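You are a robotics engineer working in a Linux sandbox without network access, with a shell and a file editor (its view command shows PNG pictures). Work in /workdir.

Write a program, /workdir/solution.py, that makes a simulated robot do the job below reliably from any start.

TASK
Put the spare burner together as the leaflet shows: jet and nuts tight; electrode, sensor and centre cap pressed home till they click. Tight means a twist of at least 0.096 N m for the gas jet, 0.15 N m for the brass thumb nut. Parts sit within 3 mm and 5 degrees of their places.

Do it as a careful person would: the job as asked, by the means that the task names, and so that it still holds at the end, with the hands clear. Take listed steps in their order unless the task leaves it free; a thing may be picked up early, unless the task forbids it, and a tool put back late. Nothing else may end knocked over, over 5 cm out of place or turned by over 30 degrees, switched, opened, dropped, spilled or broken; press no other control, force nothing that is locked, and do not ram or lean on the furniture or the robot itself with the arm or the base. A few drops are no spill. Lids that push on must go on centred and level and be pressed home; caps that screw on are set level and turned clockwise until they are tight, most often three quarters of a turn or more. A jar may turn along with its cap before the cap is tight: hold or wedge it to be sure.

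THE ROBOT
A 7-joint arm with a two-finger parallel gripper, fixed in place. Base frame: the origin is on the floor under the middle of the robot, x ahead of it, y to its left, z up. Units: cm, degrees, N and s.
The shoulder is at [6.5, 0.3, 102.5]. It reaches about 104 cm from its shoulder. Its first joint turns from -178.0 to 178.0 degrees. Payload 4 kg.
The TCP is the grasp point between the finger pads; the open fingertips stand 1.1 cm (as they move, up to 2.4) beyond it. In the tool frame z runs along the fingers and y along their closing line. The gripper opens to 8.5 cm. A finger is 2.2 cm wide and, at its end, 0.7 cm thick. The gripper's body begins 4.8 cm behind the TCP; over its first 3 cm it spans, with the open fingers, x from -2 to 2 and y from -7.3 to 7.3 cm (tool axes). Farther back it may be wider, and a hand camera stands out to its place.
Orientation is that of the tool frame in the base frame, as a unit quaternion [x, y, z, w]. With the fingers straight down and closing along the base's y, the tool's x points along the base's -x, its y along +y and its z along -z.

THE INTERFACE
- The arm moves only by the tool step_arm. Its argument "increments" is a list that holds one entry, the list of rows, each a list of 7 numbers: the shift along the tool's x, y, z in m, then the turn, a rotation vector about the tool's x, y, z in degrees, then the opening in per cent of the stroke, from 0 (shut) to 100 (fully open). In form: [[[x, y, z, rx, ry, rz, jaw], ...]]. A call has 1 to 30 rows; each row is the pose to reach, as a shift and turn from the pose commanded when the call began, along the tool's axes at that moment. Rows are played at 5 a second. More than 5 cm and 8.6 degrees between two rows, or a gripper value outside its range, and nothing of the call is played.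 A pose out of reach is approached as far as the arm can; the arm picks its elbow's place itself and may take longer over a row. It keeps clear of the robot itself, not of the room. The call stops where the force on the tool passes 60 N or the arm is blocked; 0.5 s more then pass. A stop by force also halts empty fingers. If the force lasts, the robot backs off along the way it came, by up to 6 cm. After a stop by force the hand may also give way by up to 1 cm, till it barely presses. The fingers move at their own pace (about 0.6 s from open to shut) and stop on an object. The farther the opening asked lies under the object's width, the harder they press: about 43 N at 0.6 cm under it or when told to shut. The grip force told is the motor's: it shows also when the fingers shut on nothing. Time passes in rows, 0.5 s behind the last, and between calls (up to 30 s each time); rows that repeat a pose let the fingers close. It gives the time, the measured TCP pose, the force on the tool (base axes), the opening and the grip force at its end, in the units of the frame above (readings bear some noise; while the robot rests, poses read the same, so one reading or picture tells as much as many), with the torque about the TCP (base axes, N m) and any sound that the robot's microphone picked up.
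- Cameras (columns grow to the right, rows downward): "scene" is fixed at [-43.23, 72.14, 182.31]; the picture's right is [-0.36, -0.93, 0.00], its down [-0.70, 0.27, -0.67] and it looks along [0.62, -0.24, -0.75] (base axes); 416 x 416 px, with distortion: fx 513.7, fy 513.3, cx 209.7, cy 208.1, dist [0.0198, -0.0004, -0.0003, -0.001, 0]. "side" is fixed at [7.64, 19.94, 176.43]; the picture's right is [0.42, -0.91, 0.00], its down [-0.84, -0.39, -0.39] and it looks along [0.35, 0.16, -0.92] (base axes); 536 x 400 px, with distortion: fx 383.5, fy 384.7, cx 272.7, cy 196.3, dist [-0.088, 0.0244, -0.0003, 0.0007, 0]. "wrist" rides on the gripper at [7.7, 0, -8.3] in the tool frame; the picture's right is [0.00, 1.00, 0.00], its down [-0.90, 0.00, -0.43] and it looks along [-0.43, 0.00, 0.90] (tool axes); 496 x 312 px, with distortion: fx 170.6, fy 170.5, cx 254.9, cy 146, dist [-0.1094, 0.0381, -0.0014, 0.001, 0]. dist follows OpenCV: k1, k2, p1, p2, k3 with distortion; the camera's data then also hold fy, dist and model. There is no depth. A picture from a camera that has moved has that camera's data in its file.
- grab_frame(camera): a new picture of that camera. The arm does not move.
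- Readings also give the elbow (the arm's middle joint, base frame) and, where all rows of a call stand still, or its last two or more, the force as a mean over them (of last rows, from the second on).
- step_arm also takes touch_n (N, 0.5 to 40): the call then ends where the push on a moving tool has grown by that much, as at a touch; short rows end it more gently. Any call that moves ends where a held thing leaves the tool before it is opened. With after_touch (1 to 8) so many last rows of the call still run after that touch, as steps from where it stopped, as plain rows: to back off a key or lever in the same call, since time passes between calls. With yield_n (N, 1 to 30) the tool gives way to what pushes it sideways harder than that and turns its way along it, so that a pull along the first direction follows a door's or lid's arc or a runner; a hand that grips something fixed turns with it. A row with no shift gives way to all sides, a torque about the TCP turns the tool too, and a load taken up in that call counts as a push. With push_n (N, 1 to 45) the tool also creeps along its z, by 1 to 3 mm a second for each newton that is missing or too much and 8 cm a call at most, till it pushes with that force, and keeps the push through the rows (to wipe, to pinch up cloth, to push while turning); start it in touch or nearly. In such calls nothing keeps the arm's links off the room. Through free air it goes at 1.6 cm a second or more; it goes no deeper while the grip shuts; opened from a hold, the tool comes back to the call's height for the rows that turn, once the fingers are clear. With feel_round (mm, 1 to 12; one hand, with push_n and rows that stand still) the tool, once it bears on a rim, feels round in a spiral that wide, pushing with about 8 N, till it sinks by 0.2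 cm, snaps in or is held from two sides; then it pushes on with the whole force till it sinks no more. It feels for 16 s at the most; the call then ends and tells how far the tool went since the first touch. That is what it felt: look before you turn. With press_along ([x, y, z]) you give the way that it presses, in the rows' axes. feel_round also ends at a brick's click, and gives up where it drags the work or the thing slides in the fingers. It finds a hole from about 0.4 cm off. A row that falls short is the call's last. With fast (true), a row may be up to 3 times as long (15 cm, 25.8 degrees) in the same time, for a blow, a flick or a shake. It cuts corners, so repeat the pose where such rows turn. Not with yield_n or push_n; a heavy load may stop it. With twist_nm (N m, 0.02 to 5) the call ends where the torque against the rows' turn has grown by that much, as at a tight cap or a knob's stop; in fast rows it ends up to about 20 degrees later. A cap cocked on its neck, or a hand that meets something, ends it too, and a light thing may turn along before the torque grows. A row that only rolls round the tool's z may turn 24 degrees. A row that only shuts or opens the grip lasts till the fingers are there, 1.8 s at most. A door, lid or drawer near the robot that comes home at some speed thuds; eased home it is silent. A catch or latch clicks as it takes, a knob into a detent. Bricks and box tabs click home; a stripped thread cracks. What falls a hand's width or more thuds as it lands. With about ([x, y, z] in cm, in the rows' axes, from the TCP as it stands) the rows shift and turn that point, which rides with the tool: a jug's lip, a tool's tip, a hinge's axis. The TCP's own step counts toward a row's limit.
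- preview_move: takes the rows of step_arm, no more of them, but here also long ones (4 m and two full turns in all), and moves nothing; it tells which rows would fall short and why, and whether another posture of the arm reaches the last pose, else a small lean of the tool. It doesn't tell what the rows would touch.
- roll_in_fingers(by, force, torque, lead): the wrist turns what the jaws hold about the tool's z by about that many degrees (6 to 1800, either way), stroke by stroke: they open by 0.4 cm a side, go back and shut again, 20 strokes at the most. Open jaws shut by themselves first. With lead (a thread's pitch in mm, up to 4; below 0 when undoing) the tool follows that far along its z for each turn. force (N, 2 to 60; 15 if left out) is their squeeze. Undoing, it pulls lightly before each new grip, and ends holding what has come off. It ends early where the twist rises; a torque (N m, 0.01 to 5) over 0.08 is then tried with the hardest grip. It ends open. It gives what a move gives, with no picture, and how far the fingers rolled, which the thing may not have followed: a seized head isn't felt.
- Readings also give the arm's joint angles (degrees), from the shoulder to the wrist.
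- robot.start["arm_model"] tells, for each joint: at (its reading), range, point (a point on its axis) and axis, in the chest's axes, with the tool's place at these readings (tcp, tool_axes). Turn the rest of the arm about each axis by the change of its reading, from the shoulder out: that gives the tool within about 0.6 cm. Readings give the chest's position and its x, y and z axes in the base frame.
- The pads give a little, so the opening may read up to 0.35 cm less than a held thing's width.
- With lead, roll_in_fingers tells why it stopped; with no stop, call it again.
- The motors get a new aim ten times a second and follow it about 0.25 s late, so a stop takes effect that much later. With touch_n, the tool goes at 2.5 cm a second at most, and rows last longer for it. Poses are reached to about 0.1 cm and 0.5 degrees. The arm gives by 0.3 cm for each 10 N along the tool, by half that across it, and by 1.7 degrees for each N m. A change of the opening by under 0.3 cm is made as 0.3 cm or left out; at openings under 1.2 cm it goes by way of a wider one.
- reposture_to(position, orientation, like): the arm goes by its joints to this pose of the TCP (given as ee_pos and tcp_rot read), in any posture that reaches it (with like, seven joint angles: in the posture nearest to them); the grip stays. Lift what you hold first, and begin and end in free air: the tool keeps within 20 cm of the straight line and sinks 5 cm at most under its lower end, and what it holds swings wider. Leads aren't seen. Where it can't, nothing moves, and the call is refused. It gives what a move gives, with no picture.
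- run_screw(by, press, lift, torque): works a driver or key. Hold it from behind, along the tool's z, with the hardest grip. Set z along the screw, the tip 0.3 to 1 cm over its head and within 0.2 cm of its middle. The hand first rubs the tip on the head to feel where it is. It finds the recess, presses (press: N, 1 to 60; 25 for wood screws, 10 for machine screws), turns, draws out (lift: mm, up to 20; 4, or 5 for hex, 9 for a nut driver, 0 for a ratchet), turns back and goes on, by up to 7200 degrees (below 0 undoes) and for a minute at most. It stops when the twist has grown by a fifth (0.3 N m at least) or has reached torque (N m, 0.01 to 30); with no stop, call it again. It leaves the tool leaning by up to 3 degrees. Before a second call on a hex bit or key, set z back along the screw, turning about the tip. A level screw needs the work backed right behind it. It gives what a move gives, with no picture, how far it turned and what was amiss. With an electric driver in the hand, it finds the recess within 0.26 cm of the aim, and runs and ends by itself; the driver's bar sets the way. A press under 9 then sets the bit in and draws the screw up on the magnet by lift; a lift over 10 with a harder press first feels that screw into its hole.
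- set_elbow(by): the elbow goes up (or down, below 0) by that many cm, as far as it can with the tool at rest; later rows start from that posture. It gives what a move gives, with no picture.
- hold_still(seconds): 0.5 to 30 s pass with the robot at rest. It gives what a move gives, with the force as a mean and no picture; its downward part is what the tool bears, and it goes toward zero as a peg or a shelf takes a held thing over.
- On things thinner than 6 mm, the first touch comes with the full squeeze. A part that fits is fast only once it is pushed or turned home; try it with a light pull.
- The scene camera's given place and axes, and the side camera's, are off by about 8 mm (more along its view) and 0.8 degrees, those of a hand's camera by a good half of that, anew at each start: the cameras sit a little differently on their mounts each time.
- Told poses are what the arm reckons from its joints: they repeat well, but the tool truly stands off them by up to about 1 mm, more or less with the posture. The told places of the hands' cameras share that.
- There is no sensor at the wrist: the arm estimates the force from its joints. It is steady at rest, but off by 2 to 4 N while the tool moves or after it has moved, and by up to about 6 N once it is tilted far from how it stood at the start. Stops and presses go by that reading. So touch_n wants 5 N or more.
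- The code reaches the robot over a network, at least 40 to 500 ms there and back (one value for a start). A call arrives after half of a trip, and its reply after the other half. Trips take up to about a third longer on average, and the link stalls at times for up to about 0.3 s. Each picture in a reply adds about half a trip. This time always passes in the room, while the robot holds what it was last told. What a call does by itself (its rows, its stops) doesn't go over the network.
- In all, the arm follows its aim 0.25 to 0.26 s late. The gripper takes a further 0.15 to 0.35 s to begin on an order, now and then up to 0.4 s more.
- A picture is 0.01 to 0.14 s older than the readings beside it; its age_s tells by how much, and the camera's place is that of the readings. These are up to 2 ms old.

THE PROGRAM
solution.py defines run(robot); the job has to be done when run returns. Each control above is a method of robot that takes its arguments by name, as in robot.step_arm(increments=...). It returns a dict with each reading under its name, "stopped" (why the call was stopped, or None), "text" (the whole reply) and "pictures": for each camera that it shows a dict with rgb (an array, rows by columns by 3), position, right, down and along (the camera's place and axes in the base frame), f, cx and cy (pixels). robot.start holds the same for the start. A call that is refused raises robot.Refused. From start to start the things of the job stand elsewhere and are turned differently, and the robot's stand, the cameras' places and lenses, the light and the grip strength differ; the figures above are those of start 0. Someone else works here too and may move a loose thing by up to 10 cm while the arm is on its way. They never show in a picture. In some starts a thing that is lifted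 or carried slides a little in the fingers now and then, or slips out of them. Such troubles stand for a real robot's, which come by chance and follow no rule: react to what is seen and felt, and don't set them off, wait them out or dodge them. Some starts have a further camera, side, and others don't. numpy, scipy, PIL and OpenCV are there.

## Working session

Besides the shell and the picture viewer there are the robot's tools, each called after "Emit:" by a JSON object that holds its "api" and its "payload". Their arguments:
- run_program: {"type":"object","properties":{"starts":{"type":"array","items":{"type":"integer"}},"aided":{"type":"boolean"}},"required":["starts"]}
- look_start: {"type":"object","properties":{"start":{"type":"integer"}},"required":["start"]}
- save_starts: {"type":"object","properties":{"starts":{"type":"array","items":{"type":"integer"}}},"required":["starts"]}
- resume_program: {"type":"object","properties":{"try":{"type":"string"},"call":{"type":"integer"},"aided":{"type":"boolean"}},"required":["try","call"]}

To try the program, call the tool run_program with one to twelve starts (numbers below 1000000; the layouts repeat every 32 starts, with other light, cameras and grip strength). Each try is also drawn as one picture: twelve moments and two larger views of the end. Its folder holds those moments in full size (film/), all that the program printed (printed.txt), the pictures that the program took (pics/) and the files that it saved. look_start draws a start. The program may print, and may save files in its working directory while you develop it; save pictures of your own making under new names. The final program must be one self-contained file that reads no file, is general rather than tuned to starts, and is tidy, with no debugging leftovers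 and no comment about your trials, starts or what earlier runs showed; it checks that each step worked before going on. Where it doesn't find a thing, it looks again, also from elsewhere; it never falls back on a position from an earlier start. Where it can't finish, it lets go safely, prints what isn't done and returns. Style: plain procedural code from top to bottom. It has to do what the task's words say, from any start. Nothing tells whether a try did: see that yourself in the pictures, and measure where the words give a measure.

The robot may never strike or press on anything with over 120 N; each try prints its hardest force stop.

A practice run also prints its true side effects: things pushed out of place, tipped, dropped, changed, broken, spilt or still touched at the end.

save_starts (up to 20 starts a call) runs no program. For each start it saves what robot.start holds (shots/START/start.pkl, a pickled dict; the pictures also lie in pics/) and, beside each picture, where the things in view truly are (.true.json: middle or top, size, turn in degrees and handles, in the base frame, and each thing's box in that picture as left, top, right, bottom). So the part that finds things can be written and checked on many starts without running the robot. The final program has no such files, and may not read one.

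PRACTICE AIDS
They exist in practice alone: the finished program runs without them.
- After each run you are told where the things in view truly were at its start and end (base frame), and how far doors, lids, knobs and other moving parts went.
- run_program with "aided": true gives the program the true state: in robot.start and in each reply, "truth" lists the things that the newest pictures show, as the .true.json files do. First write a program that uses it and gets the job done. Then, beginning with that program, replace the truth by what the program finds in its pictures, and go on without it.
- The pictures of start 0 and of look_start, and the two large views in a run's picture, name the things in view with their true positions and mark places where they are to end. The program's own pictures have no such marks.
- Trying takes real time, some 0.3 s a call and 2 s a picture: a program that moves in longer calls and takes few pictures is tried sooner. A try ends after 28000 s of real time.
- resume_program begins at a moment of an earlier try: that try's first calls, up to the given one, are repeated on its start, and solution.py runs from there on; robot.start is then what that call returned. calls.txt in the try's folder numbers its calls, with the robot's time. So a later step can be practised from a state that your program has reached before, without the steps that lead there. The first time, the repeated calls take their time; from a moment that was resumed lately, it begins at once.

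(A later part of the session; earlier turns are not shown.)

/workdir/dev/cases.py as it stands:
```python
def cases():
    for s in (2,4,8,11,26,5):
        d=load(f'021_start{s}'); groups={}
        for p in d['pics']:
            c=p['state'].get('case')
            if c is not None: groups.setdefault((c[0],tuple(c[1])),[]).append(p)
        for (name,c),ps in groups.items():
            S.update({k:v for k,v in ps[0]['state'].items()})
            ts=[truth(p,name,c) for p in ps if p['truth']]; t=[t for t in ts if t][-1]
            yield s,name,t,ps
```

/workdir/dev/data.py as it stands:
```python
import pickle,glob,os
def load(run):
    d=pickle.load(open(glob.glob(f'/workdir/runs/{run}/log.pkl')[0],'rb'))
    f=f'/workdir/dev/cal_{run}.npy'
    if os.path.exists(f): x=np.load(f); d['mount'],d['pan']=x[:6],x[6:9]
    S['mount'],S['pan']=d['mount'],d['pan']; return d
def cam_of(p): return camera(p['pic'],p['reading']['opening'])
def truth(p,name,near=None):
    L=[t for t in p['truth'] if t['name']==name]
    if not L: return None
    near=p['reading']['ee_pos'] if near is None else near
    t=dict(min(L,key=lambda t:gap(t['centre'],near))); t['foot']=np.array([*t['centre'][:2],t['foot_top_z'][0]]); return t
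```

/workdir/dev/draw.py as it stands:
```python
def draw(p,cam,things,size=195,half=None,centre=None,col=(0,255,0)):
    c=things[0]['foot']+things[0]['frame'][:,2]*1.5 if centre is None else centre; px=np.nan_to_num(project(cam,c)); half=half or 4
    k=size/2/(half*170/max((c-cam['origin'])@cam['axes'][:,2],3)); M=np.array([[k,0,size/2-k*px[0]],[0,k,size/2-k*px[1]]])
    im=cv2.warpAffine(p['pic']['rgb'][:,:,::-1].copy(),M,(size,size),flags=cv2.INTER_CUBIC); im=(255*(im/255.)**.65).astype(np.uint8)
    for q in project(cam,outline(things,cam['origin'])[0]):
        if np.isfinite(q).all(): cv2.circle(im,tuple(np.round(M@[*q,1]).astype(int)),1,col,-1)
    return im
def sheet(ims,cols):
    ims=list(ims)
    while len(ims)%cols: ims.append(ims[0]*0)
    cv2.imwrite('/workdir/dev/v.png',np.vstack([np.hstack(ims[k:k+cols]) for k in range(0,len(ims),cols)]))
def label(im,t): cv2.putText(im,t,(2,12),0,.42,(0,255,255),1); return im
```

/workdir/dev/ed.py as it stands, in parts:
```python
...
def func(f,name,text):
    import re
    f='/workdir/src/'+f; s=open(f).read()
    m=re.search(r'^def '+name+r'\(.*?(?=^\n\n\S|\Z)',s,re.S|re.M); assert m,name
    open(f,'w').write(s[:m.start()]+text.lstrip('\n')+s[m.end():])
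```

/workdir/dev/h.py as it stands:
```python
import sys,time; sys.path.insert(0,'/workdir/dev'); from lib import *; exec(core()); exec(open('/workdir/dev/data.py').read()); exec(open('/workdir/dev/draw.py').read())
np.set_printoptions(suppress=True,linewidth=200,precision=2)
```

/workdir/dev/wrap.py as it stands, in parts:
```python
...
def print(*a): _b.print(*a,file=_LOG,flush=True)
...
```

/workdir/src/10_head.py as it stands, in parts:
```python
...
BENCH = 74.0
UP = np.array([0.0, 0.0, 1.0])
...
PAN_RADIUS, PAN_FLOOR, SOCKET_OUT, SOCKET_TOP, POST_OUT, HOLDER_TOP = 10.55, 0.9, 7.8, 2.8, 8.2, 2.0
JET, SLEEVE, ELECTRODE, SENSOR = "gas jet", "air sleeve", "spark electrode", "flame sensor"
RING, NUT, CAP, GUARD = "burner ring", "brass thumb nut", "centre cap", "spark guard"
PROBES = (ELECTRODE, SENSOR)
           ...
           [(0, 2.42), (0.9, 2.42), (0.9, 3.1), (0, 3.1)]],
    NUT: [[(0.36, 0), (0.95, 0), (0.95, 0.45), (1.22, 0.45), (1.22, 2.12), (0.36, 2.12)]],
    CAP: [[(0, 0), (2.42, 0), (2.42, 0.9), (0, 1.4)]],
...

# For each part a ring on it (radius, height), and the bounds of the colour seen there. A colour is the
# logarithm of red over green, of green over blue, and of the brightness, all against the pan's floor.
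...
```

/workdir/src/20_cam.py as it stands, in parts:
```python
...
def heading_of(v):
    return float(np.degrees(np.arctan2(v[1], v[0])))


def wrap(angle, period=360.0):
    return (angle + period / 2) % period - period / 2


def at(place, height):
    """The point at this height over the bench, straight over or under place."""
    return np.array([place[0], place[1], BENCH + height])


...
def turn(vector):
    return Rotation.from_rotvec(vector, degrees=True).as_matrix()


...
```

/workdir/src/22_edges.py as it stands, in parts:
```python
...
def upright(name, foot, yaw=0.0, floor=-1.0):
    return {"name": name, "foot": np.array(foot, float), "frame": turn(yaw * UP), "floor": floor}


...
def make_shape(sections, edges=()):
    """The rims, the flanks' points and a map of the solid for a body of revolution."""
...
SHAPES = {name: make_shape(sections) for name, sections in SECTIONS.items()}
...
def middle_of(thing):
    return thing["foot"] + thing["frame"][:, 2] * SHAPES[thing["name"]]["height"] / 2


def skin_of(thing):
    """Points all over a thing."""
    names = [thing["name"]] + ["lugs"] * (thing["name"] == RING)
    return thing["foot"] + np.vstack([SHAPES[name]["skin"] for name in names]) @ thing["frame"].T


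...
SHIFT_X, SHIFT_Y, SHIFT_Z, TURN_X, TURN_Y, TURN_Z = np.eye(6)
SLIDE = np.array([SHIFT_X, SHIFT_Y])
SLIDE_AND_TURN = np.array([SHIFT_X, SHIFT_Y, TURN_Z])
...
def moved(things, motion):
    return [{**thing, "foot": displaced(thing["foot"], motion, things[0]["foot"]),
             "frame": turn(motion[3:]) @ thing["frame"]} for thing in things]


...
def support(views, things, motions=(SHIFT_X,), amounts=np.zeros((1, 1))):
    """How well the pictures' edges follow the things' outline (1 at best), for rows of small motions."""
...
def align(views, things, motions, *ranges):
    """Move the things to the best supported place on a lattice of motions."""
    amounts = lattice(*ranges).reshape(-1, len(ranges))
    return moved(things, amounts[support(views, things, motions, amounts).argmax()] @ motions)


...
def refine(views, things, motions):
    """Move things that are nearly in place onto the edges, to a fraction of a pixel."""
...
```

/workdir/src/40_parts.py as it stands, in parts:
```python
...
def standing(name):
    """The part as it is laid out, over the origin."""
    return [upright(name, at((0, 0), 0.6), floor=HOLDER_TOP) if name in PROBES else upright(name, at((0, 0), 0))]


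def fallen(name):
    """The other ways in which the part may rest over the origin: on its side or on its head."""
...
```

View /workdir/dev/v.png

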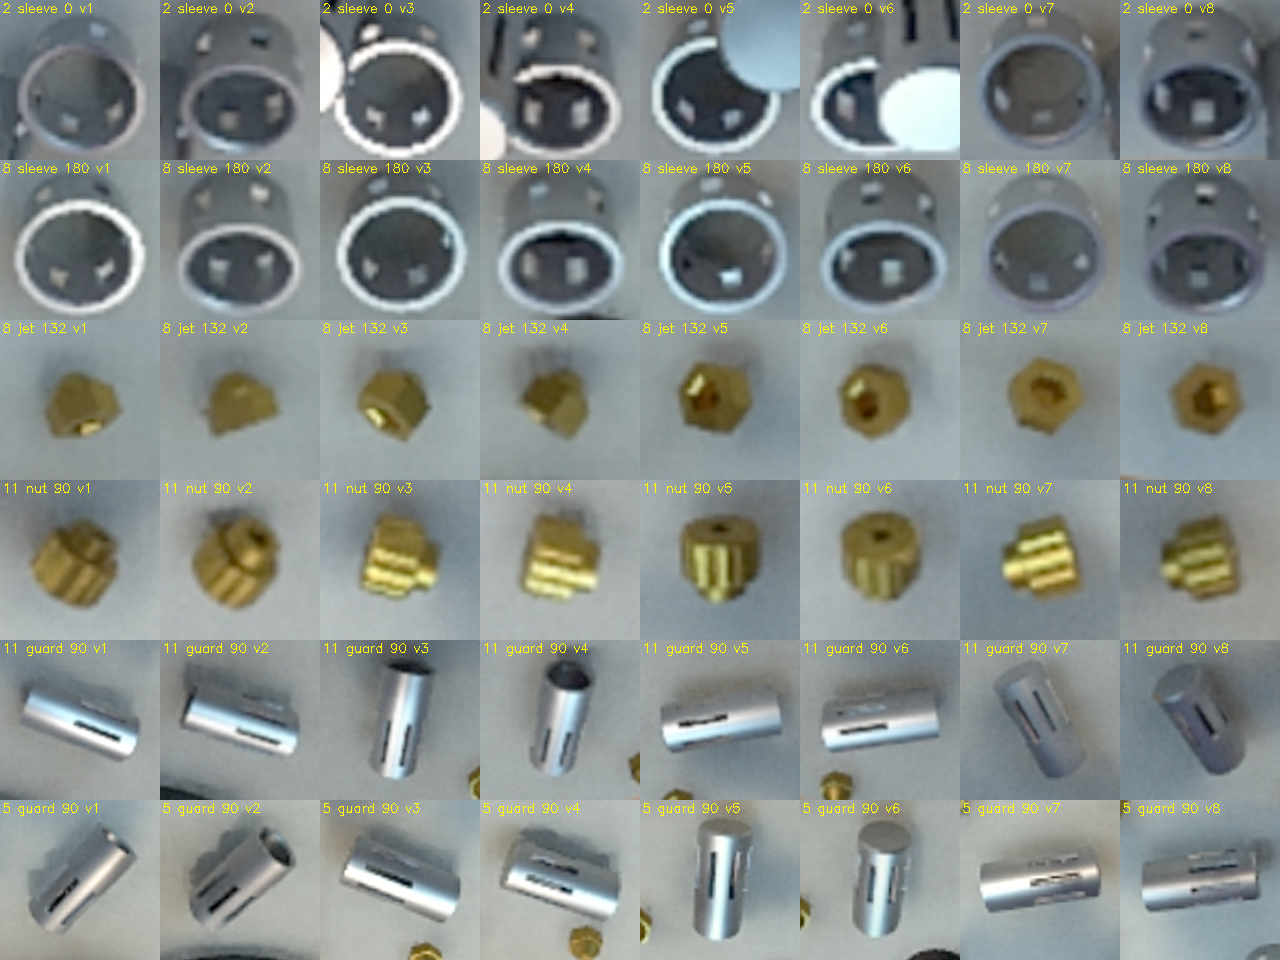

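```bash
cd /workdir && cat > dev/t.py <<'E'
exec(open('/workdir/dev/h.py').read()); exec(open('/workdir/dev/cases.py').read())
def setn(rc,hc,rb,h,rh): SHAPES[NUT]=make_shape([[(rh,0),(rc,0),(rc,hc),(rb,hc),(rb,h),(rh,h)]])
x=[0.66,0.7,1.22,2.18,0.33]; setn(*x); C=[]
for s,name,t,ps in cases():
    if name!=NUT: continue
    V=[cam_of(p) for p in ps]; c=np.array(t['centre'])
    W=[w for w in fallen(NUT) if (abs(w['frame'][2,2])<.5)==(t['tilt']<100)]
    th=max((align(V,moved([w],np.array([*c[:2],0,0,0,0])),SLIDE,(.4,.1),(.4,.1)) for w in W),key=lambda t:support(V,t)[0])
    for _ in range(3): th=refine(V,th,np.array([SHIFT_X,SHIFT_Y,SHIFT_Z,TURN_Z]))
    C.append((V,th)); print(s,t['tilt'],middle_of(th[0]),c,support(V,th))
def sc(x):
    setn(*x); return np.mean([support(V,th)[0] for V,th in C])
for it in range(2):
    for k in range(5):
        vals=x[k]+np.arange(-.16,.17,.04); r=[sc(x[:k]+[v]+x[k+1:]) for v in vals]; x[k]=float(vals[np.argmax(r)]); print(k,round(x[k],2),np.array(r))
    setn(*x); C=[(V,refine(V,th,np.array([SHIFT_X,SHIFT_Y,SHIFT_Z,TURN_Z]))) for V,th in C]
print(x,[round(middle_of(th[0])[2],2) for V,th in C])
E
python3 dev/t.py
```

```text
2 90 [35.99  9.64 75.24] [35.9  9.8 75.2] [0.33]
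2 90 [46.08 21.16 75.17] [46.2 21.1 75.2] [0.45]
4 180 [ 8.69 48.79 75.12] [ 8.6 48.8 75.1] [0.6]
8 90 [24.61 20.78 75.16] [24.6 20.7 75.2] [0.44]
8 90 [ 4.91 50.12 75.2 ] [ 4.6 50.1 75.2] [0.36]
11 180 [-0.51 68.11 75.16] [-0.5 68.1 75.1] [0.63]
11 90 [13.25 55.28 75.13] [13.2 55.3 75.2] [0.48]
26 90 [25.29 40.29 75.15] [25.1 40.3 75.2] [0.43]
26 90 [40.76 22.86 75.13] [40.7 22.9 75.2] [0.44]
5 180 [27.08 -2.14 75.16] [27.1 -2.2 75.1] [0.59]
5 180 [35.12 17.54 75.17] [35.1 17.6 75.1] [0.62]
0 0.54 [0.5  0.51 0.5  0.49 0.49 0.49 0.5  0.51 0.49]
1 0.7 [0.48 0.49 0.5  0.51 0.51 0.51 0.5  0.48 0.47]
2 1.26 [0.44 0.47 0.5  0.51 0.51 0.51 0.51 0.49 0.47]
3 2.22 [0.47 0.48 0.5  0.5  0.51 0.51 0.51 0.51 0.5 ]
4 0.37 [0.51 0.5  0.5  0.51 0.51 0.51 0.51 0.5  0.48]
0 0.54 [0.47 0.48 0.5  0.5  0.51 0.51 0.49 0.49 0.49]
1 0.7 [0.49 0.49 0.51 0.51 0.51 0.51 0.5  0.49 0.47]
2 1.26 [0.47 0.5  0.51 0.51 0.51 0.51 0.49 0.47 0.42]
3 2.3 [0.48 0.49 0.5  0.51 0.51 0.51 0.51 0.51 0.5 ]
4 0.37 [0.5  0.5  0.51 0.51 0.51 0.51 0.5  0.48 0.48]
[0.54, 0.7, 1.26, 2.3000000000000003, 0.3700000000000001] [np.float64(75.21), np.float64(75.15), np.float64(75.1), np.float64(75.17), np.float64(75.16), np.float64(75.16), np.float64(75.15), np.float64(75.15), np.float64(75.11), np.float64(75.16), np.float64(75.18)]
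```

```bash
cd /workdir && python3 - <<'E'
import sys; sys.path.insert(0,'/workdir/dev'); from ed import *
sub('10_head.py','[[(0.36, 0), (0.95, 0), (0.95, 0.45), (1.22, 0.45), (1.22, 2.12), (0.36, 2.12)]]','[[(0.36, 0), (0.68, 0), (0.68, 0.7), (1.23, 0.7), (1.23, 2.17), (0.36, 2.17)]]')
func('40_parts.py','fallen','''
def fallen(name, step):
    """The other ways in which the part may rest over the origin: tipped every so many degrees round, or on its head."""
    shape, ways = SHAPES[name], []
    for tilt in TIPS.get(name, ()):
        for angle in np.arange(0.0, 360.0, 360 if tilt == 180 else step):
            thing = {**upright(name, (0, 0, 0)), "frame": turn(angle * UP) @ turn([0, tilt, 0])}
            foot = at(-middle_of(thing), -skin_of(thing)[:, 2].min())
            ways += [{**thing, "foot": foot + rest * UP} for rest in (0, HOLDER_TOP)[:1 + (name in PROBES)]]
    return ways
''')
sub('10_head.py','''# For each part a ring''','''# The tilts at which a part that has been dropped may come to rest.
TIPS = {JET: (90, 132), SLEEVE: (90,), ELECTRODE: (90,), SENSOR: (90,), NUT: (90, 180), CAP: (180,), GUARD: (90, 180)}

# For each part a ring''')
E
cat > dev/t.py <<'E'
exec(open('/workdir/dev/h.py').read()); exec(open('/workdir/dev/cases.py').read())
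def classes(V,name,c):
    out={}
    for w in standing(name)+fallen(name,15):
        k=(round(np.degrees(np.arccos(w['frame'][2,2]))),round(w['foot'][2]-BENCH))
        th=align(V,moved([w],np.array([*c[:2],0,0,0,0])),SLIDE,(1.5,.15),(1.5,.15)); out.setdefault(k,[]).append((support(V,th)[0],th))
    res={}
    for k,L in out.items():
        L.sort(key=lambda a:-a[0]); a0=heading_of(L[0][1][0]['frame'][:,2])
        for tag,cand in (('',L[0]),('r',next((a for a in L if abs(wrap(heading_of(a[1][0]['frame'][:,2])-a0))>90),None))):
            if cand: th=refine(V,cand[1],SLIDE_AND_TURN); res[f'{k[0]}/{k[1]}{tag}']=support(V,th)[0]
    return sorted(res.items(),key=lambda a:-a[1])
rng=np.random.default_rng(0)
for s,name,t,ps in cases():
    V=[cam_of(p) for p in ps]; c=np.array(t['centre'])+rng.uniform(-.7,.7,3); o=f"{s} {name.split()[-1]} {t['tilt']}"
    for sub_ in ((0,1,3,5,7),(0,2,4,6,8),(2,4,6,8)):
        t0=time.time(); r=classes([V[i] for i in sub_ if i<len(V)],name,c); o+=' | '+' '.join(f'{k}:{v:.2f}' for k,v in r[:3])
    print(o,f'{time.time()-t0:.1f}s')
E
python3 dev/t.py
```

```text
2 cap 0 | 180/1:0.85 0/0:0.85 | 0/0:0.84 180/1:0.84 | 0/0:0.83 180/1:0.82 0.1s
2 nut 90 | 0/0:0.41 90/1r:0.36 90/1:0.35 | 90/1:0.42 0/0:0.34 90/1r:0.34 | 90/1:0.43 0/0:0.34 90/1r:0.33 0.6s
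2 nut 90 | 0/0:0.45 90/1:0.42 90/1r:0.37 | 90/1:0.46 0/0:0.41 90/1r:0.37 | 90/1:0.48 0/0:0.40 90/1r:0.37 0.4s
2 electrode 0 | 0/1:0.58 90/1:0.14 90/1r:0.13 | 0/1:0.53 90/1:0.19 90/3r:0.15 | 0/1:0.53 90/1:0.24 90/1r:0.22 0.8s
2 sleeve 0 | 0/0:0.59 90/2:0.23 90/2r:0.22 | 0/0:0.55 90/2:0.22 90/2r:0.22 | 0/0:0.50 90/2r:0.22 90/2:0.22 0.4s
2 jet 0 | 0/0:0.59 132/2:0.43 132/2r:0.41 | 0/0:0.60 132/2:0.33 132/2r:0.29 | 0/0:0.57 132/2:0.31 90/1r:0.30 0.7s
2 sensor 0 | 0/1:0.60 90/1:0.11 90/3r:0.10 | 0/1:0.57 90/3r:0.14 90/3:0.13 | 0/1:0.52 90/1:0.14 90/1r:0.13 0.8s
4 cap 0 | 0/0:0.70 180/1:0.70 | 180/1:0.63 0/0:0.62 | 180/1:0.61 0/0:0.60 0.1s
4 nut 180 | 180/2:0.62 0/0:0.60 90/1:0.29 | 180/2:0.61 0/0:0.44 90/1:0.30 | 180/2:0.60 0/0:0.40 90/1:0.33 0.4s
4 electrode 90 | 90/3:0.46 90/3r:0.37 90/1:0.22 | 90/3:0.37 90/3r:0.32 90/1:0.21 | 90/3:0.36 90/3r:0.30 90/1:0.24 0.7s
4 sleeve 0 | 0/0:0.67 90/2:0.25 90/2r:0.25 | 0/0:0.65 90/2:0.22 90/2r:0.22 | 0/0:0.62 90/2:0.21 90/2r:0.20 0.3s
4 jet 0 | 0/0:0.60 132/2:0.40 132/2r:0.35 | 0/0:0.57 132/2:0.26 132/2r:0.24 | 0/0:0.53 90/1:0.26 90/1r:0.25 0.7s
8 cap 0 | 180/1:0.85 0/0:0.85 | 0/0:0.85 180/1:0.84 | 0/0:0.83 180/1:0.83 0.1s
8 nut 90 | 90/1:0.41 0/0:0.37 180/2:0.30 | 90/1:0.48 0/0:0.38 90/1r:0.33 | 90/1:0.50 0/0:0.39 90/1r:0.35 0.5s
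8 nut 90 | 0/0:0.40 90/1:0.40 180/2:0.32 | 90/1:0.41 0/0:0.40 90/1r:0.34 | 90/1:0.45 0/0:0.41 90/1r:0.35 0.5s
8 electrode 90 | 90/1:0.40 90/1r:0.32 90/3:0.19 | 90/1:0.39 90/1r:0.27 90/3r:0.18 | 90/1:0.36 90/1r:0.25 90/3:0.19 0.8s
8 sleeve 180 | 0/0:0.68 90/2:0.26 90/2r:0.26 | 0/0:0.66 90/2:0.21 90/2r:0.21 | 0/0:0.63 90/2:0.22 90/2r:0.21 0.4s
8 jet 132 | 132/2:0.58 0/0:0.49 132/2r:0.48 | 132/2:0.58 0/0:0.49 90/1:0.38 | 132/2:0.55 0/0:0.47 90/1:0.41 0.4s
8 sensor 0 | 0/1:0.58 90/3:0.11 90/1:0.10 | 0/1:0.56 90/3:0.14 90/3r:0.11 | 0/1:0.50 90/3r:0.15 90/3:0.14 0.4s
11 cap 0 | 180/1:0.84 0/0:0.83 | 0/0:0.83 180/1:0.82 | 0/0:0.81 180/1:0.81 0.1s
11 nut 180 | 180/2:0.64 0/0:0.60 90/1:0.28 | 180/2:0.64 0/0:0.52 90/1:0.30 | 180/2:0.63 0/0:0.46 90/1:0.34 0.5s
11 nut 90 | 0/0:0.44 90/1:0.43 90/1r:0.35 | 90/1:0.49 0/0:0.39 90/1r:0.35 | 90/1:0.52 0/0:0.40 90/1r:0.37 0.4s
11 electrode 90 | 90/3:0.38 90/3r:0.35 0/1:0.21 | 90/3:0.38 90/3r:0.30 90/1:0.18 | 90/3:0.39 90/3r:0.29 90/1r:0.21 0.7s
11 guard 90 | 90/1r:0.32 90/1:0.32 180/6:0.04 | 90/1:0.44 90/1r:0.36 0/0:0.03 | 90/1r:0.47 90/1:0.44 180/6:0.05 0.5s
11 jet 132 | 132/2:0.67 0/0:0.49 132/2r:0.47 | 132/2:0.62 0/0:0.48 90/1:0.35 | 132/2:0.60 0/0:0.46 90/1:0.38 0.8s
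11 sensor 0 | 0/1:0.54 90/3:0.15 90/3r:0.11 | 0/1:0.53 90/3:0.18 90/1:0.16 | 0/1:0.48 90/3:0.20 90/1:0.18 0.4s
26 cap 0 | 0/0:0.83 180/1:0.83 | 180/1:0.84 0/0:0.84 | 180/1:0.83 0/0:0.83 0.1s
26 nut 90 | 0/0:0.40 180/2:0.34 90/1:0.33 | 90/1:0.44 0/0:0.42 90/1r:0.31 | 90/1:0.48 0/0:0.44 90/1r:0.34 0.2s
26 guard 90 | 90/1:0.38 90/1r:0.38 0/0:0.10 | 90/1:0.42 90/1r:0.40 180/6:0.09 | 90/1:0.49 90/1r:0.43 180/6:0.10 0.3s
26 nut 90 | 0/0:0.45 90/1:0.40 180/2:0.32 | 90/1:0.50 0/0:0.41 90/1r:0.34 | 90/1:0.52 0/0:0.42 90/1r:0.38 0.3s
26 electrode 0 | 0/1:0.58 90/3:0.14 90/1:0.14 | 0/1:0.52 90/1:0.18 90/1r:0.18 | 0/1:0.50 90/1:0.22 90/1r:0.20 0.6s
26 jet 0 | 0/0:0.59 132/2:0.39 132/2r:0.39 | 0/0:0.58 132/2:0.30 132/2r:0.29 | 0/0:0.55 132/2:0.28 90/1:0.26 0.8s
26 sensor 0 | 0/1:0.54 90/3:0.10 90/3r:0.09 | 0/1:0.53 90/1:0.13 90/3:0.12 | 0/1:0.49 90/1:0.17 90/3:0.15 0.5s
5 cap 0 | 0/0:0.86 180/1:0.85 | 180/1:0.85 0/0:0.84 | 180/1:0.83 0/0:0.83 0.1s
5 nut 180 | 180/2:0.61 0/0:0.57 90/1:0.29 | 180/2:0.58 0/0:0.45 90/1r:0.26 | 180/2:0.58 0/0:0.39 90/1:0.30 0.3s
5 nut 180 | 180/2:0.63 0/0:0.58 90/1:0.29 | 180/2:0.64 0/0:0.44 90/1:0.30 | 180/2:0.64 0/0:0.39 90/1:0.32 0.5s
5 guard 90 | 90/1:0.51 90/1r:0.41 0/0:0.09 | 90/1r:0.53 90/1:0.53 0/0:0.08 | 90/1r:0.53 90/1:0.52 0/0:0.08 0.6s
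5 electrode 0 | 0/1:0.56 90/3:0.11 90/1r:0.11 | 0/1:0.46 90/3:0.15 90/1:0.13 | 0/1:0.45 90/1:0.17 90/3:0.15 0.7s
5 sleeve 0 | 0/0:0.63 90/2:0.23 90/2r:0.23 | 0/0:0.64 90/2r:0.20 90/2:0.20 | 0/0:0.63 90/2r:0.20 90/2:0.20 0.4s
5 sensor 0 | 0/1:0.57 90/3:0.14 90/3r:0.14 | 0/1:0.56 90/3:0.13 90/3r:0.13 | 0/1:0.51 90/3:0.14 90/1:0.14 0.5s
```

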